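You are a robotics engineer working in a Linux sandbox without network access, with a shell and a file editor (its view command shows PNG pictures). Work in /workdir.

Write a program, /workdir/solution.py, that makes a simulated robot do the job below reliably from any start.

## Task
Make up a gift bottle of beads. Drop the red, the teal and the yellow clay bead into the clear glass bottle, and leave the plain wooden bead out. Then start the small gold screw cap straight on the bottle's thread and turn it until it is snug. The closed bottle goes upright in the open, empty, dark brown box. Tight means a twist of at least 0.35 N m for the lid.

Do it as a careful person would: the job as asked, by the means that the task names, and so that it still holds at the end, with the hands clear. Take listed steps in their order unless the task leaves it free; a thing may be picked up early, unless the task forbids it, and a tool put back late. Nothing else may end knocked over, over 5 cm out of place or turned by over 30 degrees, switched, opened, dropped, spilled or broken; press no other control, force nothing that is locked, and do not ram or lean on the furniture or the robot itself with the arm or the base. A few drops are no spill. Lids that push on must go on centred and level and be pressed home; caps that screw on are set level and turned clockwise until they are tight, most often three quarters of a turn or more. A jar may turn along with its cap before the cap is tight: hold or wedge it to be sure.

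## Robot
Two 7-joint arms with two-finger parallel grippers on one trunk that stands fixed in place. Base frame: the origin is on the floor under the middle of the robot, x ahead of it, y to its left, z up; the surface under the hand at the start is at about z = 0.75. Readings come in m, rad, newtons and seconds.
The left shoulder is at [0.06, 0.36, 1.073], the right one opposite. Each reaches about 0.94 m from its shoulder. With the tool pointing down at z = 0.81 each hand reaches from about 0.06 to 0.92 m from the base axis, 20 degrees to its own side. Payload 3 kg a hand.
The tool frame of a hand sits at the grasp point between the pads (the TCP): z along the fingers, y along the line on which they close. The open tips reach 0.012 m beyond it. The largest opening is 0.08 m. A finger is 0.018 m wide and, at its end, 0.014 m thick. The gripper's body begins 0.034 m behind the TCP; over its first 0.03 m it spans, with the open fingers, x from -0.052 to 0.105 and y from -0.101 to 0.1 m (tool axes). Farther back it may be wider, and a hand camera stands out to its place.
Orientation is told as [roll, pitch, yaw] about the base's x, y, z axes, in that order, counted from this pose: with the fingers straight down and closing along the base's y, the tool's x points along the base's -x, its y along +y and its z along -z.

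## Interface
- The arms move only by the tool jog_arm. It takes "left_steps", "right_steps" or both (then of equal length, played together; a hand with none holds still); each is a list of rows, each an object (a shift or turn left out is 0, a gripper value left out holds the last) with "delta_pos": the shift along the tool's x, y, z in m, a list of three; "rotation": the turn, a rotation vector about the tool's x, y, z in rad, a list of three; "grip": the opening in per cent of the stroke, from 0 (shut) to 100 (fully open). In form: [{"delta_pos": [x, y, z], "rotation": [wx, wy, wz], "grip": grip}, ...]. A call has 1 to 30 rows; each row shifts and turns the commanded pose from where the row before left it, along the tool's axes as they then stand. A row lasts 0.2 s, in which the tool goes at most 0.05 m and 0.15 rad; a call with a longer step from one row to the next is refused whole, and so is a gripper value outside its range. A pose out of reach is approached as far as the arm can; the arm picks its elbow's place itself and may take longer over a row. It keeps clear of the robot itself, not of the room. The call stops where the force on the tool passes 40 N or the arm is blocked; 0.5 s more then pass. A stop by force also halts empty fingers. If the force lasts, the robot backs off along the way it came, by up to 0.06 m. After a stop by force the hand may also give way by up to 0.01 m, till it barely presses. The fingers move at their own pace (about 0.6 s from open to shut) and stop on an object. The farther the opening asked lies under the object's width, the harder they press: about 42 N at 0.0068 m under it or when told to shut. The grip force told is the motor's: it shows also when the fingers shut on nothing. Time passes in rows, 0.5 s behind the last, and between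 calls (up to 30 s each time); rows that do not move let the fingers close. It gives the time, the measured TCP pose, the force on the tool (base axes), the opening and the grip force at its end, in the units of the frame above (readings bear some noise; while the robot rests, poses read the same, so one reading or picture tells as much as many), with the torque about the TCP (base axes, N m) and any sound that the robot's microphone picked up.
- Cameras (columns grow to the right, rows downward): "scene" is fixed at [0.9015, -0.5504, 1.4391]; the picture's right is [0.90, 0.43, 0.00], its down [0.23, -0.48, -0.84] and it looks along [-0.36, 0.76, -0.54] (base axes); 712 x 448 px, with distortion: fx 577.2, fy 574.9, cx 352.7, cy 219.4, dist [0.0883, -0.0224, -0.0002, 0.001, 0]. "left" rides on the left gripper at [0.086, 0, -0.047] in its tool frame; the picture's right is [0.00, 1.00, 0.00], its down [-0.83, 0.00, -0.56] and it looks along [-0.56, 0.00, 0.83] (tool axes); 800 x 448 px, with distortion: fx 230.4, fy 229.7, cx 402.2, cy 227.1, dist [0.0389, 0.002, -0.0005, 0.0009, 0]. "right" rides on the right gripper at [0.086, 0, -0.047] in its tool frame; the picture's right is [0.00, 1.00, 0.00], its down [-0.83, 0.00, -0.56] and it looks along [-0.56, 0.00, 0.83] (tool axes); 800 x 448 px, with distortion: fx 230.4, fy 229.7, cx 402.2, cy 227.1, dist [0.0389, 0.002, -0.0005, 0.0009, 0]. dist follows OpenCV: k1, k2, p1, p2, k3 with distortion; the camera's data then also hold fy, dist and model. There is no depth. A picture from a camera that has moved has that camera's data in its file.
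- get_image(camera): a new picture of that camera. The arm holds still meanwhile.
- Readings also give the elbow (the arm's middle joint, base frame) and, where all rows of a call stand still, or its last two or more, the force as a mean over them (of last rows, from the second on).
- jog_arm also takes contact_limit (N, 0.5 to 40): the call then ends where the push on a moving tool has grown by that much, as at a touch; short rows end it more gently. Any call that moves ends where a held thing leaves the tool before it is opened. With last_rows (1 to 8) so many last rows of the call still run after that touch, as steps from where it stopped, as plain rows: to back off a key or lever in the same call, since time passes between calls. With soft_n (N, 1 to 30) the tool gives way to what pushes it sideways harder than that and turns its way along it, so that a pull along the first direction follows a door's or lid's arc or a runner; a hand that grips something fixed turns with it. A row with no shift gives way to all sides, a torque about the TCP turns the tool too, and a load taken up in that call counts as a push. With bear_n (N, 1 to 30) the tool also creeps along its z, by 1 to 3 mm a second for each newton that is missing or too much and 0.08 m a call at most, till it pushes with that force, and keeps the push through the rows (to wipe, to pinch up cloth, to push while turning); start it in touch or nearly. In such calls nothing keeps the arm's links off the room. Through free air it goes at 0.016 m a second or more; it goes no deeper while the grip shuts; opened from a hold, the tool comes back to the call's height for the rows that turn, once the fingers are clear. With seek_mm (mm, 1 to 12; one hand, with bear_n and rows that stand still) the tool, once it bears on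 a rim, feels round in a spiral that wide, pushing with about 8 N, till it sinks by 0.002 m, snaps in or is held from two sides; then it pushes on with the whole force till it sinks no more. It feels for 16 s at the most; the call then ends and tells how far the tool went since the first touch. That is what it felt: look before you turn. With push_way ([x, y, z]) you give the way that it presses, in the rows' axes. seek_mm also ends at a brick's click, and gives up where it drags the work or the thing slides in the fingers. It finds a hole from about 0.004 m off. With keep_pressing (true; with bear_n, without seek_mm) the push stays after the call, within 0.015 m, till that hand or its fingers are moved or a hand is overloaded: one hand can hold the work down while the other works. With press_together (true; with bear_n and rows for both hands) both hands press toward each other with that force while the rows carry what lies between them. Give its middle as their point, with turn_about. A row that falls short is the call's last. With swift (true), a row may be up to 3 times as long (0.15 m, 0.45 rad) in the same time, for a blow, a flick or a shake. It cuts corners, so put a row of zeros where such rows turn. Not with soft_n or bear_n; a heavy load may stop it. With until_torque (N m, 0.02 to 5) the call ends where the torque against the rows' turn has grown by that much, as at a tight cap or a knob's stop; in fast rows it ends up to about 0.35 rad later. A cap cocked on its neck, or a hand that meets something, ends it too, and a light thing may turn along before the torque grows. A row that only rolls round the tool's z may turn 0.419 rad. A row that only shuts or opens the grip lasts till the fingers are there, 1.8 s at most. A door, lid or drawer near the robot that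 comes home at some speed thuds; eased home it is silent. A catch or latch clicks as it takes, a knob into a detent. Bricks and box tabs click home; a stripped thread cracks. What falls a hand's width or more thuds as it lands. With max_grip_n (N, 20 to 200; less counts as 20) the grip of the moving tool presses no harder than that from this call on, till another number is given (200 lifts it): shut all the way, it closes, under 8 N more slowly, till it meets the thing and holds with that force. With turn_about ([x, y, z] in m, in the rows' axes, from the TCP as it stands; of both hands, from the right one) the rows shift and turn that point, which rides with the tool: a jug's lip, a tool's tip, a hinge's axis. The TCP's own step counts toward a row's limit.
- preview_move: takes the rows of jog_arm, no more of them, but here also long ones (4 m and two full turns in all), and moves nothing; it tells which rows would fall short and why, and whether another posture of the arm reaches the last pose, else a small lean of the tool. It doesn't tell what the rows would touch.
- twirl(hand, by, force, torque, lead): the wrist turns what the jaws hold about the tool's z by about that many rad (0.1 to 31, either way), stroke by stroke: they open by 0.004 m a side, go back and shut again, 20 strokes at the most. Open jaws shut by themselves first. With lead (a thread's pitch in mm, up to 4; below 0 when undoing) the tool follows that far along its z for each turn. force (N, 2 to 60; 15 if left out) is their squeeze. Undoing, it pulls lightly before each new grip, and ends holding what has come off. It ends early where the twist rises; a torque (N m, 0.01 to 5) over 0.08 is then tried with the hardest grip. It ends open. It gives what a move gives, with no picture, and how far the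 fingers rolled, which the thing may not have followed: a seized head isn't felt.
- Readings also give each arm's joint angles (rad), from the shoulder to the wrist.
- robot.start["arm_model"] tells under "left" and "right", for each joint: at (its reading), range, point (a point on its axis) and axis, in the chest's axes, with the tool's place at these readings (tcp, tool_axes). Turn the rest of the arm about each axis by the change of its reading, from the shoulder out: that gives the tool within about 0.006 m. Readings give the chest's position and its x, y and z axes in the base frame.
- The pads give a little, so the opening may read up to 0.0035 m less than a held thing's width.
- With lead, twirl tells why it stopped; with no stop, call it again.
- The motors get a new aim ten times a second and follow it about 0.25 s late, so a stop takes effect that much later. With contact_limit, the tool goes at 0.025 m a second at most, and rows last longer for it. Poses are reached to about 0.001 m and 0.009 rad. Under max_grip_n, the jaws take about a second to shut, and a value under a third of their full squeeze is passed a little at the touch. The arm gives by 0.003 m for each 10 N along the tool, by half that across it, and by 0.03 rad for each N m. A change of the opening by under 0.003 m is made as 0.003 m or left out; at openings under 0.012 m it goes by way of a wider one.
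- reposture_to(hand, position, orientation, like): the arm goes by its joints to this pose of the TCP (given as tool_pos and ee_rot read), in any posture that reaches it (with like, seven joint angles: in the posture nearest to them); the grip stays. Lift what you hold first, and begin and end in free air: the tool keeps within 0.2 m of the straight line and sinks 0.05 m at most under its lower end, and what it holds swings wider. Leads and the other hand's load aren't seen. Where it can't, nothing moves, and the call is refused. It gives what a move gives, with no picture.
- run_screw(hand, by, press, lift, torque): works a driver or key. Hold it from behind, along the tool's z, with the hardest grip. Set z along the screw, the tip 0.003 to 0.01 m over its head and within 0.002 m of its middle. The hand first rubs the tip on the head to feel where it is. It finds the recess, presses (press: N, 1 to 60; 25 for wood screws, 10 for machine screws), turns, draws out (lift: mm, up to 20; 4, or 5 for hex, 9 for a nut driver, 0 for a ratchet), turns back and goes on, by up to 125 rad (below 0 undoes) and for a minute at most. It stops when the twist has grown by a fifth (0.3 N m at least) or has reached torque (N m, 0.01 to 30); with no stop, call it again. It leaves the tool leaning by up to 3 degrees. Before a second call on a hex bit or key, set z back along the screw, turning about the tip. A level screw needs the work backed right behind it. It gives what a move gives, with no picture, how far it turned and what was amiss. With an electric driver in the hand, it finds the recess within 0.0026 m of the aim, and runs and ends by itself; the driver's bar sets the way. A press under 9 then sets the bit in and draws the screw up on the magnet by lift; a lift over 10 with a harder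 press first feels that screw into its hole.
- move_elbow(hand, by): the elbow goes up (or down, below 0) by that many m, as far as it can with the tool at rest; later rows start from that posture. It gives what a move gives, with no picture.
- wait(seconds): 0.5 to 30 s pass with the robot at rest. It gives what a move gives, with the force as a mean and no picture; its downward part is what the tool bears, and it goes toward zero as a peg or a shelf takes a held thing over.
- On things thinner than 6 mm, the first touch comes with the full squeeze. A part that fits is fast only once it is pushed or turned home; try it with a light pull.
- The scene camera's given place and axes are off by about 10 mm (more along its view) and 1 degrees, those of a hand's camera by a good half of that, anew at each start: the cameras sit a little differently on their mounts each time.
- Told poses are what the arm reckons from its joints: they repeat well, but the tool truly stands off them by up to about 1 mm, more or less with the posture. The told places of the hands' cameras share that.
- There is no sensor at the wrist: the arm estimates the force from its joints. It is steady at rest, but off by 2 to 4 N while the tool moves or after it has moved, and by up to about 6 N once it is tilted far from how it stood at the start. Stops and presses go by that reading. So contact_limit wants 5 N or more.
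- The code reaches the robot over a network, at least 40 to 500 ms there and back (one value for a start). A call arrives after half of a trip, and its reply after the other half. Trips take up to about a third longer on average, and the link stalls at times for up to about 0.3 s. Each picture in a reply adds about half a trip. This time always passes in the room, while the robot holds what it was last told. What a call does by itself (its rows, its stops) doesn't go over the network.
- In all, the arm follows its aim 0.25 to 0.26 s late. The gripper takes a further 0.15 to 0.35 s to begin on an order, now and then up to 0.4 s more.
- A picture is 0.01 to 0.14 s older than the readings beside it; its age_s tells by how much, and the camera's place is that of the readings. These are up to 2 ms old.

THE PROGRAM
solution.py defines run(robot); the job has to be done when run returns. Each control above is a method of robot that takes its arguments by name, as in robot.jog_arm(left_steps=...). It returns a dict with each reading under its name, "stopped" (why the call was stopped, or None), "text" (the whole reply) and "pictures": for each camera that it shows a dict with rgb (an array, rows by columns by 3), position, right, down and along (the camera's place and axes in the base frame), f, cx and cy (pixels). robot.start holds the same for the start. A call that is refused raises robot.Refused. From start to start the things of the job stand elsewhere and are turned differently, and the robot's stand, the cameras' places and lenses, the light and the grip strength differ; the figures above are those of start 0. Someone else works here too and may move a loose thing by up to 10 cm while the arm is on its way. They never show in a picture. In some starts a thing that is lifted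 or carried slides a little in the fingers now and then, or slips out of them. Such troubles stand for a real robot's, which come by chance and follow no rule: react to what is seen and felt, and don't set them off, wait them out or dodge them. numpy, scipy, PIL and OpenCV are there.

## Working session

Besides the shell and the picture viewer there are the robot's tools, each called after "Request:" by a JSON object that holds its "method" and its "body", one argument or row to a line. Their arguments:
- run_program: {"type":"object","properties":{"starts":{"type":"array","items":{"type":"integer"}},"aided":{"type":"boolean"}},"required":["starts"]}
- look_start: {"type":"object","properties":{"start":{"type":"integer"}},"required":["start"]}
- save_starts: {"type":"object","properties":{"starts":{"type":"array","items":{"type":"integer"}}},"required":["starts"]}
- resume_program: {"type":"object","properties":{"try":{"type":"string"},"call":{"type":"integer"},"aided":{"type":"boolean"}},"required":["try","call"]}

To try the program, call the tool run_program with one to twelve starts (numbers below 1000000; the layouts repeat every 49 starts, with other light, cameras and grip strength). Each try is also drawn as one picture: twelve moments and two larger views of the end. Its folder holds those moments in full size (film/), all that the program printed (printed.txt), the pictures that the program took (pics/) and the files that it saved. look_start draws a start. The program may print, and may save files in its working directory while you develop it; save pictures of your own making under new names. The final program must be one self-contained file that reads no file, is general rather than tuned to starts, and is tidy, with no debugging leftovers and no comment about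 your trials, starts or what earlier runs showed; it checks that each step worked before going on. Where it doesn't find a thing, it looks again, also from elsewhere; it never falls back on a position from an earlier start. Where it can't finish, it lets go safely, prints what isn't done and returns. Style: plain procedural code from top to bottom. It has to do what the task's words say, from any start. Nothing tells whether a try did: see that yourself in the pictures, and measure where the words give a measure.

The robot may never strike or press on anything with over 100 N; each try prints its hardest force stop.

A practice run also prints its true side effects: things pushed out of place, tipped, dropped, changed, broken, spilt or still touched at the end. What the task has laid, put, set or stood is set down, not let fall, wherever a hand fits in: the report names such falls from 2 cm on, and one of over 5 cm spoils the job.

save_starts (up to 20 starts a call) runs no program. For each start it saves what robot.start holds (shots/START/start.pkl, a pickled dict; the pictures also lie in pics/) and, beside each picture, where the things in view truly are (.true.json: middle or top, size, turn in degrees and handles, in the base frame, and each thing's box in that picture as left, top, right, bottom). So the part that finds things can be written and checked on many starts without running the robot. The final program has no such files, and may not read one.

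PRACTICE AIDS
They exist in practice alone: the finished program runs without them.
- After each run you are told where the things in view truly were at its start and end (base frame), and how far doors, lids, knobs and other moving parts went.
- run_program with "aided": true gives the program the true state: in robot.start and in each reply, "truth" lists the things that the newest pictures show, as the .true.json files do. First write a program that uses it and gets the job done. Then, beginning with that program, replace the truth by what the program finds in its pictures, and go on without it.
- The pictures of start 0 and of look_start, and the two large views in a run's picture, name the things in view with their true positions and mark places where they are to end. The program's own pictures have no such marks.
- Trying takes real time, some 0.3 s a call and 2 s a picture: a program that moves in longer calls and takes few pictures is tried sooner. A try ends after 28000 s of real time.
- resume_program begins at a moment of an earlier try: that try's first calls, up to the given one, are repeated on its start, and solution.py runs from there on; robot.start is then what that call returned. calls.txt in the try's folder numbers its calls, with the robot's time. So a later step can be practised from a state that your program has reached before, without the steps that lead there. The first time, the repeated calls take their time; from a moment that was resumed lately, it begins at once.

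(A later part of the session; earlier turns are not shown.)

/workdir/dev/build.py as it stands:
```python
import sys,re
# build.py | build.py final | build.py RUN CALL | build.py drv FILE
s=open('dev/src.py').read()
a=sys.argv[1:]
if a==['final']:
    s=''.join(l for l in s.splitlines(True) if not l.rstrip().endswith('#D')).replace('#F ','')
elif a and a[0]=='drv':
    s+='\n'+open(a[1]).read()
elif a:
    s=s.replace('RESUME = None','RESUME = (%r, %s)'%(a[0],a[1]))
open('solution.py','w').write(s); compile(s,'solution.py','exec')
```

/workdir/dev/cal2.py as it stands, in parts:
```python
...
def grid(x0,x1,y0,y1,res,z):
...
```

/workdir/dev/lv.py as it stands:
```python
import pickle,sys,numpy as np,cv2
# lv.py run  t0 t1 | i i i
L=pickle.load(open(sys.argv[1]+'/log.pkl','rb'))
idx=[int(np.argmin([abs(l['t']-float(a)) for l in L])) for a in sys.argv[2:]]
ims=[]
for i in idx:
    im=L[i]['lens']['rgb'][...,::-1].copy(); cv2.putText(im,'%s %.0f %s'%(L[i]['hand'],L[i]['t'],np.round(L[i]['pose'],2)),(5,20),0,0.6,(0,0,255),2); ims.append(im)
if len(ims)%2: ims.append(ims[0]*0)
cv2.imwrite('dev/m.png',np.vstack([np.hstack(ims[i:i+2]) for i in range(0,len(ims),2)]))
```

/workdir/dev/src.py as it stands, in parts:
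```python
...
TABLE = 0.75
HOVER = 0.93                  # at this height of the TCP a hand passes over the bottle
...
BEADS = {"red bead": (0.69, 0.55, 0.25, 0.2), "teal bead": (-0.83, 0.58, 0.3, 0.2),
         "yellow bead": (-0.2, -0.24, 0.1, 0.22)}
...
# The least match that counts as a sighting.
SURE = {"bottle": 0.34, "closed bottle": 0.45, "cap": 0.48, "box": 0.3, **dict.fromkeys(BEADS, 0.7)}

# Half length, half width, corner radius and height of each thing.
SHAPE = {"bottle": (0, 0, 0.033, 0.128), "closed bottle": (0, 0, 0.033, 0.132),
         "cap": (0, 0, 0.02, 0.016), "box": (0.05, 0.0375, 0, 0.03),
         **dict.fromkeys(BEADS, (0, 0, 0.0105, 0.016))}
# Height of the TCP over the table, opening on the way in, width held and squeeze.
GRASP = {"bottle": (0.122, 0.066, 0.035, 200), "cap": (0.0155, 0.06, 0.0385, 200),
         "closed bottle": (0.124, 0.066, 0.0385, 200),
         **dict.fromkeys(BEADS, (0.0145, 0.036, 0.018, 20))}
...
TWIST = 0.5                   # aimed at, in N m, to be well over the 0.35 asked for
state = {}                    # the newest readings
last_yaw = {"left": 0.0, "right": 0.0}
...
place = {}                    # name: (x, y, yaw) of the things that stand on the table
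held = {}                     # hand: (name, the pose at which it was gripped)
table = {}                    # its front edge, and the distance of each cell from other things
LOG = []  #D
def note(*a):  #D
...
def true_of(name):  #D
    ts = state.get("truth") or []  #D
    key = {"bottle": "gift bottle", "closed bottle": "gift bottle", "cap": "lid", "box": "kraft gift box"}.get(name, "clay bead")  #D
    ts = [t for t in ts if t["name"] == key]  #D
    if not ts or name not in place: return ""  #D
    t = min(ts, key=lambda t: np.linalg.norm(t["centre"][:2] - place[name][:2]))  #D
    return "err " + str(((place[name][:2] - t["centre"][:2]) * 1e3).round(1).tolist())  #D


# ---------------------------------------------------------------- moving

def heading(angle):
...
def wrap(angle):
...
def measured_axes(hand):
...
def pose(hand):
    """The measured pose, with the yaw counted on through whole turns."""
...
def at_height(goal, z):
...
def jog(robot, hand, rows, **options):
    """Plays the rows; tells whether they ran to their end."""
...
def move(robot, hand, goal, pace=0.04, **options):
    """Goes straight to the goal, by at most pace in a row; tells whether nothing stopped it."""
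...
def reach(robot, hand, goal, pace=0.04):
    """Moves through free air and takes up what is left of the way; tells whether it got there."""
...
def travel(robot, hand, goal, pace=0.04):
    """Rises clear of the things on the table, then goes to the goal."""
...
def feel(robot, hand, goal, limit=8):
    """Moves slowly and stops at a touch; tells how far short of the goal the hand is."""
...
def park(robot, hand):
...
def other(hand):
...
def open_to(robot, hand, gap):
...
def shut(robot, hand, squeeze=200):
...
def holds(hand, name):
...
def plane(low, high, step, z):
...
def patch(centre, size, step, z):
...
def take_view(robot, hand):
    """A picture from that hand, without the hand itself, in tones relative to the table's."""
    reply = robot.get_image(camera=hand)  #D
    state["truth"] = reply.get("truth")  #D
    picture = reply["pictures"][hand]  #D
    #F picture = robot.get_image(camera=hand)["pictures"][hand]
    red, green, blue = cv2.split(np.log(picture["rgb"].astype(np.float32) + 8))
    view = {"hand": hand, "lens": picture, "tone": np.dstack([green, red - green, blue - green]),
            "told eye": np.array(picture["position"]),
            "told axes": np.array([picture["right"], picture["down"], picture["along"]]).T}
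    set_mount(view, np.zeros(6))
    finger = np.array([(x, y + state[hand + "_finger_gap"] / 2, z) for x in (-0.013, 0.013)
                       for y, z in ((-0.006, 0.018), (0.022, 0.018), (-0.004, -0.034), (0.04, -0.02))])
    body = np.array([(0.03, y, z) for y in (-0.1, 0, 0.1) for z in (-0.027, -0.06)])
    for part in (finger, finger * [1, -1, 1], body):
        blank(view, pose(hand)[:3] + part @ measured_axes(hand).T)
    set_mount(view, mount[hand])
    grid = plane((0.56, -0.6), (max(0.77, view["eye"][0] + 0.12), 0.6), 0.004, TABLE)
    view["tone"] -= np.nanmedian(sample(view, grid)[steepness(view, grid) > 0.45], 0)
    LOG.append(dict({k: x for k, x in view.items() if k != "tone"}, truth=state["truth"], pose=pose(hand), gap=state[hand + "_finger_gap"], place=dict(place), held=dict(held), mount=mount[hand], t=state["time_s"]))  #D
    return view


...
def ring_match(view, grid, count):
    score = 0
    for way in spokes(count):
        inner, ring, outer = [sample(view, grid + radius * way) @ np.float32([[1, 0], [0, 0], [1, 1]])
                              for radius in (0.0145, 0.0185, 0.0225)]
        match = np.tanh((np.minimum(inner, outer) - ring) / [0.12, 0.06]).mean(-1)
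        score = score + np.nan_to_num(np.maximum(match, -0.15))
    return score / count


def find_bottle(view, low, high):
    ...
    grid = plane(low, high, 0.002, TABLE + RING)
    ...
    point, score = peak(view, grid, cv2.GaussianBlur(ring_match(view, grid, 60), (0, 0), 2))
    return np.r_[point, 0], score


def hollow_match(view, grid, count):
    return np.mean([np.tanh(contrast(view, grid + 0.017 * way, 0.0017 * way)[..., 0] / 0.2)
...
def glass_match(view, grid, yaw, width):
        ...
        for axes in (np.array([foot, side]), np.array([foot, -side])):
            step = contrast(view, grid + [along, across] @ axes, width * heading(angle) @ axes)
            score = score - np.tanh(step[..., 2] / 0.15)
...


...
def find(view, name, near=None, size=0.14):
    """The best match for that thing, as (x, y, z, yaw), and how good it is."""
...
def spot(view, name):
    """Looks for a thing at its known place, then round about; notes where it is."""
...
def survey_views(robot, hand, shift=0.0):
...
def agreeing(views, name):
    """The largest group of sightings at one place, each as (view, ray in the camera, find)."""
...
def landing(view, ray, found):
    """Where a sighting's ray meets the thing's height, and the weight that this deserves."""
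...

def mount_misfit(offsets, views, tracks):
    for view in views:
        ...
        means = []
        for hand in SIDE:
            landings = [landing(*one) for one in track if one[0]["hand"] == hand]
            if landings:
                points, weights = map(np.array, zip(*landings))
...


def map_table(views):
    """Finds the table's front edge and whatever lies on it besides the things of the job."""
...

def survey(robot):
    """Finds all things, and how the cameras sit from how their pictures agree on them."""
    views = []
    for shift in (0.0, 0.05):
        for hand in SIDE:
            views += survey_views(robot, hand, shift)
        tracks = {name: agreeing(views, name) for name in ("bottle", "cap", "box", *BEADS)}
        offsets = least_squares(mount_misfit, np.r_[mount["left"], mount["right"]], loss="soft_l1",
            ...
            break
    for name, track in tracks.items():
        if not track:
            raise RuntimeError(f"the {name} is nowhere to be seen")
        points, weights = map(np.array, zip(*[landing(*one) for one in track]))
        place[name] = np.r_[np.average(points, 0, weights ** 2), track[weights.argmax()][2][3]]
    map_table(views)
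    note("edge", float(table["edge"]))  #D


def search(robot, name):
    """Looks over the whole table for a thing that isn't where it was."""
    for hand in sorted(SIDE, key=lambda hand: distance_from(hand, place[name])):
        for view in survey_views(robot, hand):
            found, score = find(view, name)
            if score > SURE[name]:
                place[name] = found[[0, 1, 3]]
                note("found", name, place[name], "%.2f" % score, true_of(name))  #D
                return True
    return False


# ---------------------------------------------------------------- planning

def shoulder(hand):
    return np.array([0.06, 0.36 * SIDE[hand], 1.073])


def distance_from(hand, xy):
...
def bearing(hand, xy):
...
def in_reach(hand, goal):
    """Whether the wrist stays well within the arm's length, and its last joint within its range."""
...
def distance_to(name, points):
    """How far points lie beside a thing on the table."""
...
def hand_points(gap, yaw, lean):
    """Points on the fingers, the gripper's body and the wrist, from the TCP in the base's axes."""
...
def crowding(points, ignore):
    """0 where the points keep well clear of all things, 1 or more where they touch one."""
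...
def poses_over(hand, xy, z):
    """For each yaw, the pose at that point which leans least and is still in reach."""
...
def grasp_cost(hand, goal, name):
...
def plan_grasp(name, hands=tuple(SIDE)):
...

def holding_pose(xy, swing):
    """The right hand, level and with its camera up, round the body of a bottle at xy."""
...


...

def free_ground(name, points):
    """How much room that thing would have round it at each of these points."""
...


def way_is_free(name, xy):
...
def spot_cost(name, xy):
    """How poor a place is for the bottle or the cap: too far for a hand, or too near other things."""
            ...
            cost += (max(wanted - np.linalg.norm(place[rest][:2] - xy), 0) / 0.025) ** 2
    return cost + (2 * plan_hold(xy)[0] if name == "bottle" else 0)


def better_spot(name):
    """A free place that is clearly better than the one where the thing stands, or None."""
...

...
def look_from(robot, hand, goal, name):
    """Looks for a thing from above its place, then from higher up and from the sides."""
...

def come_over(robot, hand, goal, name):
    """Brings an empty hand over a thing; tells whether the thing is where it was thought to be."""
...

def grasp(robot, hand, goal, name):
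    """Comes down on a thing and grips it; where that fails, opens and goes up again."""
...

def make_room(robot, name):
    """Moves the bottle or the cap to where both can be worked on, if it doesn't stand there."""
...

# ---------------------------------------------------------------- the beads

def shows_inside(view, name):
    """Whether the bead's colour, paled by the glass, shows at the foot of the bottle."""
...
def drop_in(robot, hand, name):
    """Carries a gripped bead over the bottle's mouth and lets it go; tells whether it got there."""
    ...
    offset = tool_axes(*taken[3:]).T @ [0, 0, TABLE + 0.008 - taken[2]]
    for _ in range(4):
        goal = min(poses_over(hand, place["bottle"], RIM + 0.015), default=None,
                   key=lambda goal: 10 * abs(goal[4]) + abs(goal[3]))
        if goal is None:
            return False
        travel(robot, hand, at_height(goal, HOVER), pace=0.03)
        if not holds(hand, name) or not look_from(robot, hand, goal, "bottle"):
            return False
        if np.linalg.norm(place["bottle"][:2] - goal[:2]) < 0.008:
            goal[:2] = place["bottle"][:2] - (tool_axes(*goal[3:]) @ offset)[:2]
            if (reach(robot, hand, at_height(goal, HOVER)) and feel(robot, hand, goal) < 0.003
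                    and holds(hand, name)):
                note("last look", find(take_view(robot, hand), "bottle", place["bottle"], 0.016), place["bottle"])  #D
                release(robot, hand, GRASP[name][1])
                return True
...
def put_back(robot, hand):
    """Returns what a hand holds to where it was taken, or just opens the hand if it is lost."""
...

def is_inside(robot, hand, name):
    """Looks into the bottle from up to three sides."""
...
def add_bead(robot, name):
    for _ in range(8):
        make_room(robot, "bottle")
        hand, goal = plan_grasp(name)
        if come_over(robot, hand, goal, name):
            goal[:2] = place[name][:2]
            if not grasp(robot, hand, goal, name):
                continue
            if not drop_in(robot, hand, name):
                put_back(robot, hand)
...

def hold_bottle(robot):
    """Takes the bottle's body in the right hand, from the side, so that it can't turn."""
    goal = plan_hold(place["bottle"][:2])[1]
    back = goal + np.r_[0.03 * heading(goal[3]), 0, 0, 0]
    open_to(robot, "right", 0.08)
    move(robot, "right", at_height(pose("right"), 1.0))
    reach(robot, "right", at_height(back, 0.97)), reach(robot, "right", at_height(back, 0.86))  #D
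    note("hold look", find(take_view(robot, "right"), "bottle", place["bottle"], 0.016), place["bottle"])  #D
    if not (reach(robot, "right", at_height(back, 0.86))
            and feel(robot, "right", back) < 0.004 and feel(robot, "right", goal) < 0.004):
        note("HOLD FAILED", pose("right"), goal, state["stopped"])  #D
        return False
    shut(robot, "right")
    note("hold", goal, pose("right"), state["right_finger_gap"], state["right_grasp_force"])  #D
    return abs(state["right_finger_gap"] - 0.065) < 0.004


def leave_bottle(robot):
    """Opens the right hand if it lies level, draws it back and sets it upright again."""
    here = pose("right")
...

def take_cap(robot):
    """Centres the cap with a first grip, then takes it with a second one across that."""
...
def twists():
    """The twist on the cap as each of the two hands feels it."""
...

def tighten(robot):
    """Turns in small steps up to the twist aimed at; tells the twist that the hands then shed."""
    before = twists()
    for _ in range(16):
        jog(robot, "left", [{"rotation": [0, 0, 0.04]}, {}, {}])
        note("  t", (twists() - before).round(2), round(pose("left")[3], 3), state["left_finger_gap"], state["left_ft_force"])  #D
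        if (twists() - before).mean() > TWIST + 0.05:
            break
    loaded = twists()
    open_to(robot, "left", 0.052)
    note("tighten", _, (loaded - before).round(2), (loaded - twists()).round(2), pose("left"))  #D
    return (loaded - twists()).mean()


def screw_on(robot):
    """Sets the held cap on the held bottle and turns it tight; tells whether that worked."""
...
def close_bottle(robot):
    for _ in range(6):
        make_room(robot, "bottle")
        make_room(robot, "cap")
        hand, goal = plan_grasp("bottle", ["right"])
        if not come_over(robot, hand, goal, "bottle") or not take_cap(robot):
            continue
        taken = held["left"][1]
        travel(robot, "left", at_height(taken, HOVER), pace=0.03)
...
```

```bash
cd /workdir && python - <<'E'
s=open('dev/src.py').read()
def rep(a,b):
    global s
    assert s.count(a)==1,(s.count(a),a)
    s=s.replace(a,b)
def between(a,b,new):
    global s
    i=s.index(a); j=s.index(b,i)
    s=s[:i]+new+s[j:]
rep('''SURE = {"bottle": 0.34, "closed bottle": 0.45, "cap": 0.48, "box": 0.3, **dict.fromkeys(BEADS, 0.7)}
''','''SURE = {"bottle": 0.34, "closed bottle": 0.45, "fallen bottle": 0.85, "cap": 0.48,
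        "upturned cap": 0.78, "box": 0.3, **dict.fromkeys(BEADS, 0.7)}
UPSET = {"bottle": "fallen bottle", "closed bottle": "fallen bottle", "cap": "upturned cap"}
''')
rep('''         "cap": (0, 0, 0.02, 0.016), "box": (0.05, 0.0375, 0, 0.03),
''','''         "fallen bottle": (0.035, 0, 0.033, 0.066), "cap": (0, 0, 0.02, 0.016),
         "upturned cap": (0, 0, 0.02, 0.016), "box": (0.05, 0.0375, 0, 0.03),
''')
between('GRASP = {','RING =','''GRASP = {"bottle": (0.122, 0.066, 0.035, 200), "closed bottle": (0.124, 0.066, 0.0385, 200),
         "fallen bottle": (0.036, 0.08, 0.065, 200), "cap": (0.0155, 0.06, 0.0385, 200),
         "upturned cap": (0.0155, 0.06, 0.0385, 200),
         **dict.fromkeys(BEADS, (0.0145, 0.036, 0.018, 20))}
''')
rep('''    key = {"bottle": "gift bottle", "closed bottle": "gift bottle", "cap": "lid", "box": "kraft gift box"}.get(name, "clay bead")  #D
''','''    key = {"bottle": "gift bottle", "cap": "lid", "box": "kraft gift box"}.get(name.split()[-1], "clay bead")  #D
''')
rep('''    return np.r_[point, 0], score


def box_match''','''    return np.r_[point, 0], score * (hollow_match(view, patch(point, 0.002, 0.0005, top), 24).max() < 0.75)


def box_match''')
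rep('''    score = 0
    for along, across, angle in (''','''    ray = view["eye"] - grid.mean((0, 1))
    wider = np.hypot(1, ray @ side / ray[2])
    score = 0
    for along, across, angle in (''')
rep("grid + [along, across] @ axes,","grid + [along, across * wider] @ axes,")
rep('''    for name, track in tracks.items():
        if not track:
            raise RuntimeError(f"the {name} is nowhere to be seen")
        points, weights = map(np.array, zip(*[landing(*one) for one in track]))
        place[name] = np.r_[np.average(points, 0, weights ** 2), track[weights.argmax()][2][3]]
    map_table(views)
''','''    place.update({name: position(track) for name, track in tracks.items() if track})
    map_table(views)
''')
rep('''def mount_misfit(''','''def position(track):
    points, weights = map(np.array, zip(*[landing(*one) for one in track]))
    return np.r_[np.average(points, 0, weights ** 2), track[weights.argmax()][2][3]]


def mount_misfit(''')
between('def search(','# ------','''def search(robot, name):
    """Looks over the whole table for a thing; tells its name, or what it is called if upset."""
    place.pop(name, None)
    views = []
    for shift, least in ((0.0, 2), (0.05, 1)):
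        for hand in SIDE:
            views += survey_views(robot, hand, shift)
        for form in filter(None, (name, UPSET.get(name))):
            track = agreeing(views, form)
            if len(track) >= least:
                place[form] = position(track)
                note("found", form, place[form], len(track), true_of(form))  #D
                return form
    raise RuntimeError(f"the {name} is nowhere to be seen")


''')
between('def holding_pose(','def free_ground','''def level_pose(hand, xy, z, way):
    """A hand that lies level with its camera up, the fingers pointing that way."""
    return np.r_[xy[:2], z, way + np.pi * SIDE[hand], 0.03 - np.pi / 2]


def plan_hold(hand, xy, ignore=("bottle", "cap", *BEADS)):
    """The level pose round a bottle's body that has most room on its way in, and its crowding."""
    choices = []
    for swing in (0.8, 0.68, 0.92, 0.55, 1.05):
        way = bearing(hand, xy) - swing * SIDE[hand]
        goal = level_pose(hand, xy[:2] - 0.002 * heading(way), TABLE + 0.0535, way)
        points = goal[:3] + hand_points(0.08, *goal[3:])
        points = np.vstack([points, points + np.r_[0.03 * heading(goal[3]), 0]])
        choices.append((crowding(points, ignore), goal))
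        if choices[-1][0] == 0:
            break
    return min(choices, key=lambda choice: choice[0])


''')
rep('2 * plan_hold(xy)[0]','2 * plan_hold("right", xy)[0]')
between('def better_spot(','# ------','''def free_spots(name, hands):
    """The places with room for that thing which these hands reach, each with a cost for tight room."""
    low, high = (table["edge"] + 0.055, -0.22), (table["edge"] + 0.25, 0.125)
    points = plane(low, high, 0.015, 0)[..., :2].reshape(-1, 2)
    return [(xy, 20 * max(0.03 - room, 0)) for xy, room in zip(points, free_ground(name, points))
            if room > 0.012 and all(distance_from(hand, xy) < 0.755 for hand in hands)]


def cheapest(choices):
    if not choices:
        raise RuntimeError("there is no room left on the table")
    return min(choices, key=lambda choice: choice[0])[1]


def better_spot(name):
    """A free place that is clearly better than the one where the thing stands, or None."""
    staying = spot_cost(name, place[name][:2]) - 1
    if staying <= 0:
        return None
    return cheapest([(staying, None)] + [
        (cost + spot_cost(name, xy) + 0.5 * np.linalg.norm(xy - place[name][:2])
         + 0.6 * (not way_is_free(name, xy)), xy) for xy, cost in free_spots(name, ["left"])])


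''')
between('def come_over(','def grasp(','''def still_there(robot, hand, name):
    """A last look at a thing from where the hand stands."""
    before = place[name]
    return spot(take_view(robot, hand), name) and np.linalg.norm(place[name][:2] - before[:2]) < 0.006


def come_over(robot, hand, goal, name):
    """Brings an empty hand over a thing; tells whether the thing is where it was thought to be."""
    park(robot, other(hand))
    open_to(robot, hand, GRASP.get(name, (0, 0.08))[1])
    before = place[name]
    if not look_from(robot, hand, goal, name):
        recover(robot, name)
        return False
    return np.linalg.norm(place[name][:2] - before[:2]) < 0.008


''')
rep('''def make_room(''','''def leave_bottle(robot, hand):
    """Opens a hand if it lies level, draws it back and sets it upright again."""
    here = pose(hand)
    if here[4] < -1:
        open_to(robot, hand, 0.08)
        back = here + np.r_[0.035 * heading(here[3]), 0.003, 0, 0]
        move(robot, hand, back, pace=0.01)
        move(robot, hand, at_height(back + np.r_[0.06 * heading(here[3]), 0, 0, 0], 1.0), pace=0.03)
        park(robot, hand)


def make_room(''')
between('def leave_bottle(robot):','def take_cap','')
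s=s.replace('leave_bottle(robot)\n','leave_bottle(robot, "right")\n')
rep('''# ---------------------------------------------------------------- the beads
''','''# ---------------------------------------------------------------- mishaps

def take_upset(robot, hand, goal, name):
    park(robot, other(hand))
    open_to(robot, hand, GRASP[name][1])
    if not look_from(robot, hand, goal, name):
        return False
    goal[:2] = place[name][:2]
    if name == "fallen bottle":
        goal[3] += wrap(place[name][2] - goal[3])
    return grasp(robot, hand, goal, name)


def stand_up(robot):
    """Takes a fallen bottle by its middle, tips the hand level and sets the bottle on its foot."""
    name = "fallen bottle"
    choices = [(hand, np.r_[place[name][:2], TABLE + GRASP[name][0], place[name][2] + turn, 0])
               for hand in SIDE for turn in (0, 2 * np.pi, -2 * np.pi)]
    choices = [(grasp_cost(*choice, name), choice) for choice in choices if in_reach(*choice)]
    if not choices:
        raise RuntimeError("the bottle has fallen over out of reach")
    hand, goal = cheapest(choices)
    if not take_upset(robot, hand, goal, name):
        return
    del place[name]
    xy = cheapest([(cost + spot_cost("bottle", xy) + 5 * plan_hold(hand, xy, [])[0], xy)
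                   for xy, cost in free_spots("bottle", SIDE)])
    goal = plan_hold(hand, xy, [])[1]
    note("stand at", goal)  #D
    if (travel(robot, hand, np.r_[xy, HOVER, goal[3] / 4, 0], pace=0.02)
            and reach(robot, hand, at_height(goal, HOVER)) and reach(robot, hand, at_height(goal, 0.84))):
        feel(robot, hand, goal, limit=6)
        note("stood", pose(hand), state["stopped"])  #D
    open_to(robot, hand, 0.08)
    leave_bottle(robot, hand)


def roll(robot, hand, angle):
    return jog(robot, hand, [{"rotation": [0, 0, angle / 6]}] * 6)


def slide(robot, hand, length):
    return jog(robot, hand, [{"delta_pos": [0, 0, length / 8]}] * 8, contact_limit=10)


def turn_over(robot):
    """Passes an upturned cap from one hand to the other, which sets it down right way up."""
    giver, goal = plan_grasp("upturned cap")
    taker = other(giver)
    if not take_upset(robot, giver, goal, "upturned cap"):
        return
    del place["upturned cap"]
    for hand, back in ((giver, 0), (taker, 0.075)):
        goal = level_pose(hand, (table["edge"] + 0.1, back * SIDE[hand]), 1.02, -SIDE[hand] * np.pi / 2)
        travel(robot, hand, np.r_[goal[0], 0.2 * SIDE[hand], goal[2:4], -np.pi / 2], pace=0.03)
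        reach(robot, hand, np.r_[goal[:4], -np.pi / 2])
    open_to(robot, taker, 0.06)
    roll(robot, taker, SIDE[taker] * np.pi / 2)
    note("facing", state["left_tool_pos"], state["right_tool_pos"], state["left_joint angles"], state["right_joint angles"])  #D
    if holds(giver, "cap") and slide(robot, taker, 0.06):
        shut(robot, taker)
    note("handed", state["left_tool_pos"], state["right_tool_pos"], state[taker + "_finger_gap"], state[taker + "_ft_force"], state["stopped"])  #D
    if holds(taker, "cap") or not holds(giver, "cap"):
        open_to(robot, giver, 0.06)
    slide(robot, giver, -0.06)
    roll(robot, taker, -SIDE[taker] * np.pi / 2)
    hand = giver if giver in held else taker
    park(robot, other(hand))
    place["cap"] = np.r_[cheapest([(cost + spot_cost("cap", xy), xy)
                                   for xy, cost in free_spots("cap", SIDE)]), 0]
    held[hand] = ("cap", plan_grasp("cap", [hand])[1])
    reach(robot, hand, at_height(held[hand][1], HOVER))
    put_back(robot, hand)


def recover(robot, name):
    """Finds a thing that isn't where it was, and sets it right if it has fallen over."""
    fell = False
    for _ in range(4):
        form = search(robot, name)
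        if form == name:
            break
        fell = stand_up(robot) if form == "fallen bottle" else turn_over(robot)
        place.pop(form, None)
    else:
        raise RuntimeError(f"the {name} couldn't be set upright")


# ---------------------------------------------------------------- the beads
''')
rep('''    fell = False
''','')
rep('''    for _ in range(4):
        form = search(robot, name)
        if form == name:
            break
        fell = stand_up(robot) if form == "fallen bottle" else turn_over(robot)
        place.pop(form, None)
    else:
        raise RuntimeError(f"the {name} couldn't be set upright")
''','''    for attempt in range(4):
        form = search(robot, name)
        if form == name:
            break
        (stand_up if form == "fallen bottle" else turn_over)(robot)
        place.pop(form, None)
    else:
        raise RuntimeError(f"the {name} couldn't be set upright")
    if attempt and name == "bottle":
        for bead in BEADS:
            if bead not in place and not is_inside(robot, bead):
                search(robot, bead)
''')
rep('''            if (reach(robot, hand, at_height(goal, HOVER)) and feel(robot, hand, goal) < 0.003
                    and holds(hand, name)):
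                note("last look", find(take_view(robot, hand), "bottle", place["bottle"], 0.016), place["bottle"])  #D
''','''            if (reach(robot, hand, at_height(goal, HOVER)) and feel(robot, hand, goal) < 0.003
                    and holds(hand, name) and still_there(robot, hand, "bottle")):
''')
between('def is_inside(','# ------','''def is_inside(robot, name):
    """Looks into the bottle from up to three sides."""
    hand = min(SIDE, key=lambda hand: np.linalg.norm(pose(hand)[:2] - place["bottle"][:2]))
    for yaw in (0, 1, -1):
        goal = min(poses_over(hand, place["bottle"], HOVER), default=None,
                   key=lambda goal: abs(goal[3] - yaw))
        if goal is not None and travel(robot, hand, goal):
            view = take_view(robot, hand)
            if spot(view, "bottle") and shows_inside(view, name):
                return True
    return False


def add_bead(robot, name):
    for _ in range(8):
        make_room(robot, "bottle")
        hand, goal = plan_grasp(name)
        seen = come_over(robot, hand, goal, name)
        if distance_to("bottle", place[name]) > 0:
            goal[:2] = place[name][:2]
            if not seen or not grasp(robot, hand, goal, name):
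                continue
            if not drop_in(robot, hand, name):
                put_back(robot, hand)
                come_over(robot, *plan_grasp("bottle"), "bottle")
        if is_inside(robot, name):
            del place[name]
            return
    raise RuntimeError(f"the {name} didn't get into the bottle")


def fill_bottle(robot):
    """Adds each bead that lies on the table."""
    for name in list(BEADS) * 2:
        if name in place:
            add_bead(robot, name)


''')
between('def hold_bottle(','def take_cap','''def hold_bottle(robot):
    """Takes the bottle's body in the right hand, from the side, so that it can't turn."""
    goal = plan_hold("right", place["bottle"][:2])[1]
    back = goal + np.r_[0.03 * heading(goal[3]), 0, 0, 0]
    open_to(robot, "right", 0.08)
    move(robot, "right", at_height(pose("right"), 1.0))
    if not (reach(robot, "right", at_height(back, 0.97)) and reach(robot, "right", at_height(back, 0.86))
            and still_there(robot, "right", "bottle")
            and feel(robot, "right", back) < 0.004 and feel(robot, "right", goal) < 0.004):
        note("HOLD FAILED", pose("right"), goal, state["stopped"])  #D
        return False
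    shut(robot, "right")
    note("hold", goal, pose("right"), state["right_finger_gap"], state["right_grasp_force"])  #D
    return abs(state["right_finger_gap"] - 0.065) < 0.004


''')
between('def tighten(','def screw_on','''def tighten(robot):
    """Turns in small steps up to the twist aimed at; tells the twist that the hands then shed."""
    before = twists()
    for step in range(30):
        jog(robot, "left", [{"rotation": [0, 0, 0.04]}, {}, {}])
        twist = twists() - before
        if twist.mean() > TWIST + 0.05 or twist.max() > TWIST + 0.2 or (step > 6 and twist.mean() < 0.1):
            break
    loaded = twists()
    open_to(robot, "left", 0.052)
    note("tighten", step, (loaded - before).round(2), (loaded - twists()).round(2), pose("left"), state.get("sound"))  #D
    return (loaded - twists()).mean()


''')
rep('''    for _ in range(4):
        risen = turn_cap''','''    for _ in range(6):
        risen = turn_cap''')
rep('''    for _ in range(6):
        make_room(robot, "bottle")
        make_room(robot, "cap")
        hand, goal = plan_grasp("bottle", ["right"])
        if not come_over(robot, hand, goal, "bottle") or not take_cap(robot):
            continue
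''','''    for _ in range(8):
        fill_bottle(robot)
        make_room(robot, "bottle")
        make_room(robot, "cap")
        hand, goal = plan_grasp("bottle", ["right"])
        if not come_over(robot, hand, goal, "bottle") or place.keys() & BEADS or not take_cap(robot):
            continue
''')
rep('''        survey(robot)
        for name in BEADS:
            add_bead(robot, name)
        close_bottle(robot)
''','''        survey(robot)
        for name in ("box", "cap", *BEADS, "bottle"):
            if name not in place:
                recover(robot, name)
        fill_bottle(robot)
        close_bottle(robot)
''')
rep('''        leave_bottle(robot, "right")
    finally:''','''        for hand in SIDE:
            leave_bottle(robot, hand)
    finally:''')
rep('''    LOG.append(dict(''','''    if hand in held and state["truth"]: note("held", held[hand][0], min([(np.linalg.norm(t["centre"] - pose(hand)[:3]), ((t["centre"] - pose(hand)[:3]) @ measured_axes(hand) * 1e3).round(1).tolist(), t["tilt"]) for t in state["truth"] if t["name"] in ("lid", "clay bead", "gift bottle") and t["name"][-3:] == {"cap": "lid"}.get(held[hand][0][-3:], held[hand][0][-3:])] or [(0, "unseen")])[1:])  #D
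    LOG.append(dict(''')
open('dev/src.py','w').write(s)
E
python dev/build.py; python dev/ups.py runs/019_start1 "gift bottle" 0 300 "fallen bottle"; rm -f map.png
```

```text
8 (0, 'st 0.63') ['fallen 0.70 [ 14. -19.] -1.14']
11 (0, 'st 0.75') ['fallen 0.54 [16. -9.] 2.62']
14 (0, 'st 0.77') ['fallen 0.67 [3. 1.] -0.75']
17 (0, 'st 0.87') ['fallen 0.78 [25.  4.] -3.06']
20 (0, 'st 0.91') ['fallen 0.77 [ 10. -23.] 2.21']
27 (0, 'st 0.60') ['fallen 0.74 [17. 30.] 1.14']
29 (0, 'st 0.71') ['fallen 0.80 [ 146. -234.] -3.11']
32 (0, 'st 0.71') ['fallen 0.74 [-1.  4.] 1.19']
34 (0, 'st 0.88') ['fallen 0.78 [24.  2.] -2.94']
38 (0, 'st 0.87') ['fallen 0.72 [12. 30.] -1.95']
60 (0, 'st 0.89') ['fallen 0.69 [ 34. -19.] 2.62']
71 (90, 'st 0.96') ['fallen 0.72 [-10.  -6.] -2.73']
73 (90, 'st 0.98') ['fallen 0.83 [-7. -3.] -2.82']
75 (90, 'st 0.93') ['fallen 0.98 [-1. -3.] -2.79']
78 (90, 'st 0.97') ['fallen 0.46 [1. 0.] 0.64']
83 (90, 'st 0.70') ['fallen 0.97 [-1. -4.] -2.82']
87 (90, 'st 0.85') ['fallen 0.80 [-111.  375.] 1.66']
92 (90, 'st 0.84') ['fallen 0.87 [-4. -6.] -2.85']
96 (90, 'st 0.97') ['fallen 0.98 [-1. -1.] -2.79']
98 (90, 'st 0.93') ['fallen 0.56 [ 0. -1.] 0.64']
107 (90, 'st 0.69') ['fallen 0.77 [-10.   0.] -2.76']
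111 (90, 'st 0.82') ['fallen 0.79 [ 228. -223.] -3.11']
116 (90, 'st 0.81') ['fallen 0.97 [-2.  4.] -2.76']
120 (90, 'st 0.97') ['fallen 0.97 [-1. -1.] -2.79']
123 (90, 'st 0.91') ['fallen 0.56 [5. 3.] 0.46']
```

Request:
{"method": "run_program", "body": {
  "starts": [1,5],
  "aided": true
}}

```text
start 1: the program ran to its end; ended at 324 s after 212 calls; force stops 0; side effects: none; picture: runs/025_start1/film.png
truly, at the start (base frame, m): clay bead middle [0.553, 0.1, 0.758], turned 76.0 degrees; gift bottle middle [0.68, 0.023, 0.814], turned -16.0 degrees; clay bead middle [0.764, -0.168, 0.758], turned 128.0 degrees; clay bead middle [0.766, -0.403, 0.758], turned -2.0 degrees; kraft gift box inside top [0.633, 0.401, 0.752], turned 98.0 degrees; kraft gift box middle [0.633, 0.401, 0.765], turned 98.0 degrees; wood bead middle [0.59, -0.28, 0.758], turned 0.0 degrees; lid middle [0.67, 0.1, 0.758], turned 0.0 degrees
truly, at the end (base frame, m): clay bead middle [0.638, 0.384, 0.764], turned 120.0 degrees; gift bottle middle [0.635, 0.402, 0.816], turned -16.0 degrees; clay bead middle [0.626, 0.418, 0.764], turned -46.0 degrees; clay bead middle [0.642, 0.404, 0.766], turned -11.0 degrees; kraft gift box inside top [0.633, 0.401, 0.752], turned 98.0 degrees; lid middle [0.635, 0.402, 0.875], turned 162.0 degrees; kraft gift box middle [0.633, 0.401, 0.765], turned 98.0 degrees; wood bead middle [0.59, -0.28, 0.758], turned 0.0 degrees
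truly, parts that move: roller embosser folder turns from 0 (shut) to 110 (open) degrees: -0 at the start, -0 to -0 on the way, -0 at the end; roller embosser plate slides from 0 (shut) to 250 (open) mm: 0 at the start, 0 to 0 on the way, 0 at the end; roller embosser roller bearing slides from 0 (shut) to 5 (open) mm: -0 at the start, -0 to -0 on the way, -0 at the end; roller embosser roller turns from 0 (shut) to 360 (open) degrees: -0 at the start, -0 to -0 on the way, -0 at the end; resin lamp start button slides from 0 (shut) to 2 (open) mm: -0 at the start, -0 to -0 on the way, -0 at the end
done

start 5: the program ran to its end; ended at 337 s after 236 calls; force stops 0; side effects: none; picture: runs/025_start5/film.png
truly, at the start (base frame, m): clay bead middle [0.79, 0.079, 0.758], turned 58.0 degrees; gift bottle middle [0.598, -0.095, 0.814], turned 85.0 degrees; clay bead middle [0.758, -0.192, 0.758], turned 157.0 degrees; clay bead middle [0.776, -0.331, 0.758], turned 26.0 degrees; kraft gift box inside top [0.584, 0.334, 0.752], turned -113.0 degrees; wood bead middle [0.59, -0.33, 0.758], turned 0.0 degrees; plain card middle [0.85, -0.27, 0.75], turned -90.0 degrees; badge back middle [0.82, -0.16, 0.753], turned -90.0 degrees; gift tag middle [0.83, -0.395, 0.751], turned -90.0 degrees; kraft gift box middle [0.584, 0.334, 0.765], turned -113.0 degrees; lid middle [0.67, 0.05, 0.758], turned 0.0 degrees
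truly, at the end (base frame, m): clay bead middle [0.571, -0.047, 0.764], turned -117.0 degrees; gift bottle middle [0.586, -0.051, 0.814], turned 83.0 degrees; clay bead middle [0.597, -0.036, 0.762], turned -36.0 degrees; clay bead middle [0.595, -0.057, 0.762], turned -82.0 degrees; kraft gift box inside top [0.584, 0.334, 0.752], turned -113.0 degrees; kraft gift box middle [0.584, 0.334, 0.765], turned -113.0 degrees; wood bead middle [0.59, -0.33, 0.758], turned 0.0 degrees; lid middle [0.586, -0.051, 0.874], turned 171.0 degrees
truly, parts that move: glue gun trigger slides from 0 (shut) to 14 (open) mm: -0 at the start, -0 to -0 on the way, -0 at the end; glue gun base power switch turns from -7 (shut) to 7 (open) degrees: -7 at the start, -7 to -7 on the way, -7 at the end; roller embosser plate slides from 0 (shut) to 250 (open) mm: 0 at the start, 0 to 0 on the way, 0 at the end; roller embosser folder turns from 0 (shut) to 110 (open) degrees: -0 at the start, -0 to -0 on the way, -0 at the end
not done: the bottle didn't get into the box
```

```bash
cd /workdir && cat > dev/n.sh <<'E'
#!/bin/bash
# n.sh run [from_time]
grep -v -E " see | grasp (red|teal|yel)|inside .* (1.00|0.9)| edge | held (red|teal|yel)" runs/$1/notes.txt | awk -v t=${2:-0} '$1>=t' | sed -E 's/stopped in row ([0-9]+) \((left|right) hand\): (.{22}).*/stop\1:\3/; s/, / /g' | cut -c1-170
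E
chmod +x dev/n.sh; dev/n.sh 025_start1; echo; dev/n.sh 025_start5; grep -h "held" runs/025_start*/notes.txt | cut -c1-80
```

```text
  39 #35 survey {'bott': 8 'cap': 6 'box': 5 'red ': 6 'teal': 9 'yell': 6} [3.7 3.7 1.6 -0.6 8.8 -0.3 3.0 5.0 -4.7 -2.4 -1.2 2.2] rms 1.09
  62 #42 shift bottle to [0.638 -0.055] lift 0.008
  67 #45 grasp bottle left [0.6794 0.0234 0.872 -0.4972 0.0] gap 0.0334 F 29.8
  72 #49 set down [0.6384 -0.0551 0.872 -0.4972 0.0] [0.6387 -0.0547 0.872 -0.494 -0.005] stop2:the force on the tool 
 188 #130 grasp cap left [0.6692 0.1005 0.7655 -1.7762 0.0] gap 0.0384 F 30.3
 204 #135 grasp cap left [0.6694 0.1004 0.7655 -0.2054 0.0] gap 0.0389 F 30.4
 223 #147 hold [0.6378 -0.0576 0.8035 -1.8573 -1.5408] [0.6375 -0.0575 0.8038 -1.861 -1.541] 0.065 30.2
 228 #151 held cap ([0.7 0.2 7.1] 0)
 232 #153 touch [0.6384 -0.0549 0.8834 0.981 -0.002] None 0.0389
 238 #154 turn [0.6385 -0.0552 0.8818 -1.415 0.002] [-2.8 2.6 9.2] [0.4 -0.2] 0.0389 None
 243 #155 turn [0.6386 -0.055 0.8802 -3.5362 -0.005] [-1.0 -0.3 0.3] [-0.25 -0.47] 0.0389 stop23:the torque grew by the
 272 #177 tighten 10 [0.64 0.59] [0.81 0.58] [0.6383 -0.0557 0.8818 0.536 -0.002] None
 298 #193 MISS closed bottle 0.00
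 306 #200 grasp closed bottle left [0.6366 -0.0558 0.874 -1.4048 0.0] gap 0.0394 F 30.4
 315 #206 held closed bottle ([0.1 0.8 59.4] 1)
 315 #206 box under [1.5 0.5] 0.3552
 318 #207 box down 0 [0.0004 -0.0 0.0017 -0.0002 0.002] stop8:the force on the tool 
 320 #211 box under [1.0 0.0] 0.3604

  41 #41 survey {'bott': 6 'cap': 9 'box': 5 'red ': 9 'teal': 9 'yell': 7} [-3.2 1.9 2.0 -3.7 -4.5 -3.5 -0.6 3.2 -3.1 15.6 -8.8 -12.0] rms 0.35
 152 #110 inside yellow bead 0.88
 176 #123 grasp cap left [0.6692 0.0496 0.7655 -1.8443 0.0] gap 0.0386 F 31.1
 191 #128 grasp cap left [0.6696 0.0503 0.7655 -0.2736 0.0] gap 0.039 F 30.7
 211 #142 hold [0.5971 -0.0974 0.8035 -1.8844 -1.5408] [0.5974 -0.097 0.8039 -1.8831 -1.5488] 0.0636 31.4
 213 #144 held cap ([0.5 0.5 6.3] 0)
 218 #146 touch [0.5983 -0.0944 0.8825 0.899 -0.004] stop9:the force on the tool 
 224 #147 turn [0.5984 -0.0954 0.8809 -1.498 0.005] [-1.3 -2.2 7.2] [0.08 0.65] 0.0386 None
 229 #148 turn [0.5985 -0.0947 0.8796 -3.5482 -0.003] [-0.4 0.1 -0.7] [-0.21 0.33] 0.0386 stop22:the torque grew by the
 249 #162 tighten 3 [0.7 0.48] [0.57 0.41] [0.5985 -0.0936 0.8813 0.733 0.0] None
 290 #192 grasp closed bottle left [0.5884 -0.0979 0.874 1.0308 0.0] gap 0.0394 F 30.9
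 293 #194 STOP left stop6:the held thing left th
 302 #197 LOST closed bottle [0.5838 0.3339 0.9136 1.033 0.006]
 304 #200 MISS closed bottle 0.33
 310 #207 MISS closed bottle 0.31
 324 #223 MISS closed bottle 0.32
  99 #67 held red bead ([1.4, -0.8, 6.8], 0)
 102 #70 held red bead ([1.3, -0.0, 6.0], 0)
 130 #89 held teal bead ([-0.4, -0.6, 7.0], 1)
 134 #92 held teal bead ([-0.2, -0.9, 7.4], 0)
 158 #108 held yellow bead ([0.0, -0.1, 6.4], 0)
 160 #110 held yellow bead ([-0.2, -0.4, 6.6], 0)
 228 #151 held cap ([0.7, 0.2, 7.1], 0)
 315 #206 held closed bottle ([0.1, 0.8, 59.4], 1)
  83 #56 held red bead ([1.2, 0.1, 6.2], 2)
  86 #59 held red bead ([0.8, 0.5, 7.0], 3)
 114 #78 held teal bead ([-0.8, -0.2, 7.2], 0)
 119 #83 held teal bead ([0.1, 0.3, 7.0], 0)
 145 #102 held yellow bead ([1.7, -0.1, 7.6], 0)
 147 #104 held yellow bead ([0.9, -0.1, 7.2], 0)
 213 #144 held cap ([0.5, 0.5, 6.3], 0)
 293 #194 STOP left stopped in row 6 (left hand): the held thing left the tool; 
```

```bash
cd /workdir && awk '$1>=249' runs/025_start5/notes.txt | cut -c1-150; awk '$1>=272' runs/025_start1/notes.txt | cut -c1-150;  python dev/lv.py runs/025_start5 304 306; cp dev/m.png dev/m1.png; python dev/lv.py runs/025_start1 298 300
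python -c "
import cv2,numpy as np
cv2.imwrite('dev/m.png',np.vstack([cv2.imread('dev/m1.png'),cv2.imread('dev/m.png')]))"
```

```text
 249 #162 tighten 3 [0.7, 0.48] [0.57, 0.41] [0.5985, -0.0936, 0.8813, 0.733, 0.0] None
 269 #176 see box [0.5839, 0.3342, 1.1517] s 0.72 d 0.8 err [-0.1, 0.2]
 275 #181 see closed bottle [0.5884, -0.0979, 0.0] s 0.85 d 10.5 err [-0.6, 2.1]
 280 #186 see box [0.5834, 0.334, 1.1817] s 0.70 d 0.6 err [-0.6, -0.0]
 286 #190 see closed bottle [0.5884, -0.0979, 0.0] s 0.86 d 0.0 err [-0.6, 2.1]
 290 #192 grasp closed bottle left [0.5884, -0.0979, 0.874, 1.0308, 0.0] gap 0.0394 F 30.9
 293 #194 STOP left stopped in row 6 (left hand): the held thing left the tool; the commanded pose is now the measured one
 302 #197 LOST closed bottle [0.5838, 0.3339, 0.9136, 1.033, 0.006]
 304 #200 MISS closed bottle 0.33
 305 #202 see closed bottle [0.5377, 0.4392, 0.0] s 0.45 d 114.9 err [-48.3, 490.2]
 307 #204 see box [0.5842, 0.3345, 1.1517] s 0.70 d 0.9 err [0.2, 0.5]
 310 #207 MISS closed bottle 0.31
 311 #209 see closed bottle [0.5247, 0.454, 0.0] s 0.46 d 19.7 err [-61.3, 505.0]
 314 #212 see box [0.5842, 0.3337, 1.1717] s 0.70 d 0.8 err [0.2, -0.3]
 317 #215 see closed bottle [0.5047, 0.4672, 0.0] s 0.39 d 24.0 err [-81.3, 518.2]
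 320 #219 see box [0.5837, 0.3342, 1.1717] s 0.71 d 0.7 err [-0.3, 0.2]
 324 #223 MISS closed bottle 0.32
 326 #226 see closed bottle [0.5099, 0.4782, 0.0] s 0.39 d 12.2 err [-76.1, 529.2]
 329 #229 see box [0.5839, 0.3335, 1.1517] s 0.70 d 0.8 err [-0.1, -0.5]
 333 #233 see closed bottle [0.4954, 0.498, 0.0] s 0.39 d 24.5 err [-90.6, 549.0]
 272 #177 tighten 10 [0.64, 0.59] [0.81, 0.58] [0.6383, -0.0557, 0.8818, 0.536, -0.002] None
 290 #188 see box [0.6331, 0.4019, -1.4163] s 0.70 d 3.0 err [0.1, 0.9]
 298 #193 MISS closed bottle 0.00
 299 #195 see closed bottle [0.6366, -0.0558, 0.0] s 0.64 d 1.1 err [-1.4, 0.2]
 306 #200 grasp closed bottle left [0.6366, -0.0558, 0.874, -1.4048, 0.0] gap 0.0394 F 30.4
 315 #206 held closed bottle ([0.1, 0.8, 59.4], 1)
 315 #206 box under [1.5, 0.5] 0.3552
 318 #207 box down 0 [0.0004, -0.0, 0.0017, -0.0002, 0.002] stopped in row 8 (left hand): the force on the tool changed by as much as was asked; the c
 320 #210 see closed bottle [0.6348, 0.4003, 0.0] s 0.88 d 3.1 err [-0.2, -1.7]
 320 #211 box under [1.0, 0.0] 0.3604
```

View /workdir/dev/m.png

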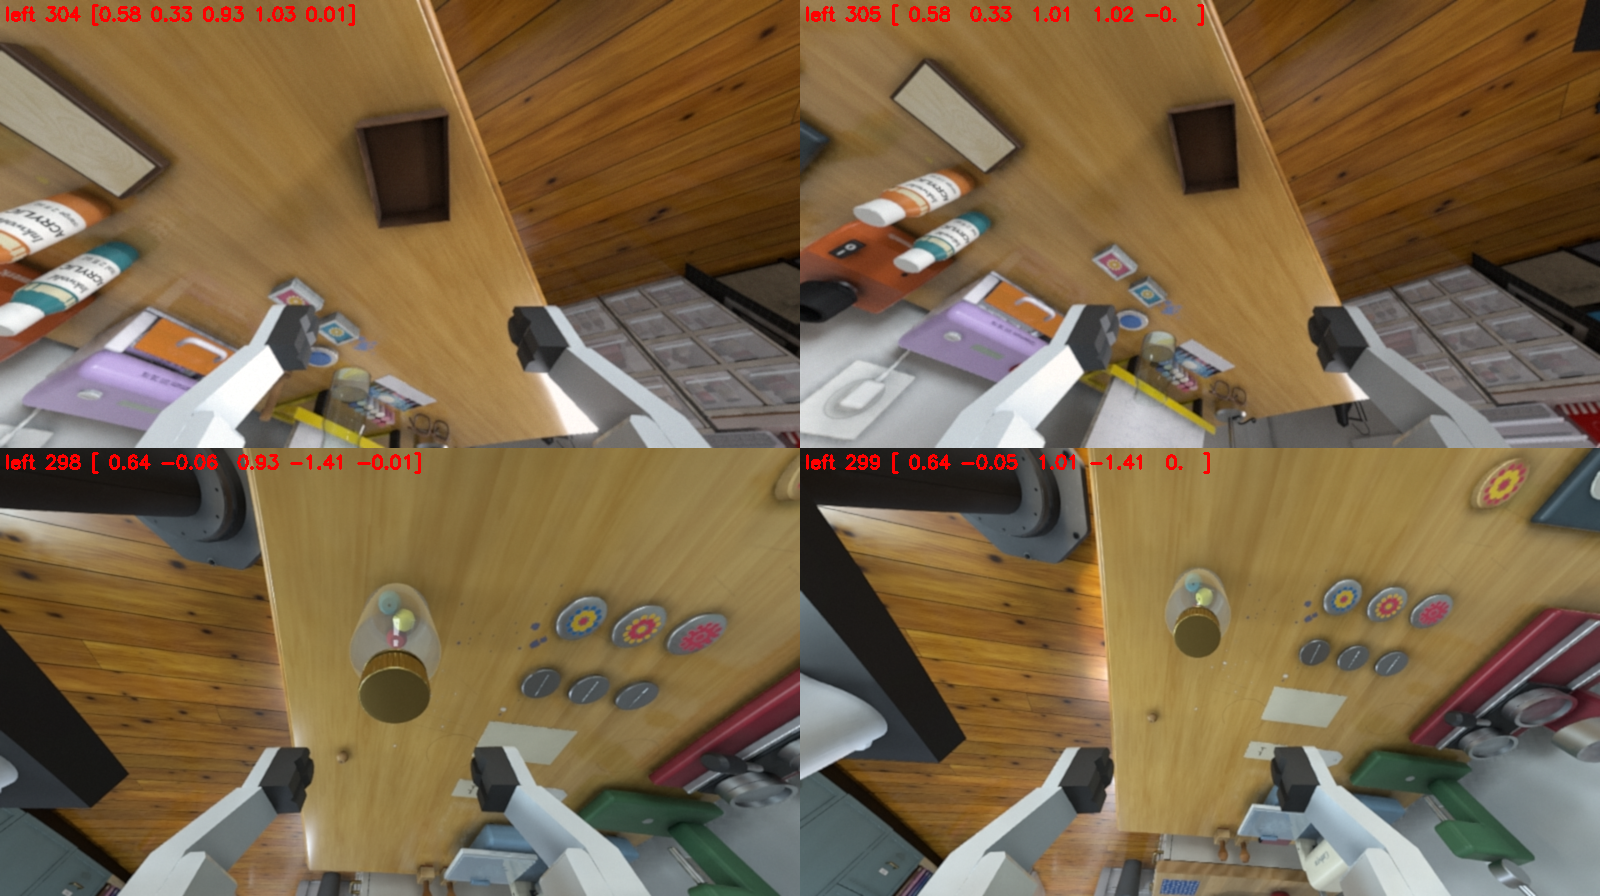

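```bash
cd /workdir && cat > dev/d1.py <<'E'
def run(robot):
    state.update(robot.start); state["call"]=0
    last_yaw["left"]=1.0
    before=twists()
    for i in range(24):
        t={x["name"]:x.get("yaw") for x in robot.get_image(camera="right")["truth"]}
        snd=[l for l in state["text"].splitlines() if "sound" in l or "micro" in l or "hear" in l]
        print(i,(twists()-before).round(2),"hand %.0f"%np.degrees(pose("left")[3]),"lid",t.get("lid"),"bottle",t.get("gift bottle"),snd)
        jog(robot,"left",[{"rotation":[0,0,0.04]},{},{}])
    l=twists(); open_to(robot,"left",0.052); print(l-twists(), {x["name"]:x.get("yaw") for x in robot.get_image(camera="right")["truth"]}["lid"])
E
python dev/build.py drv dev/d1.py
```

```text
(no output)
```

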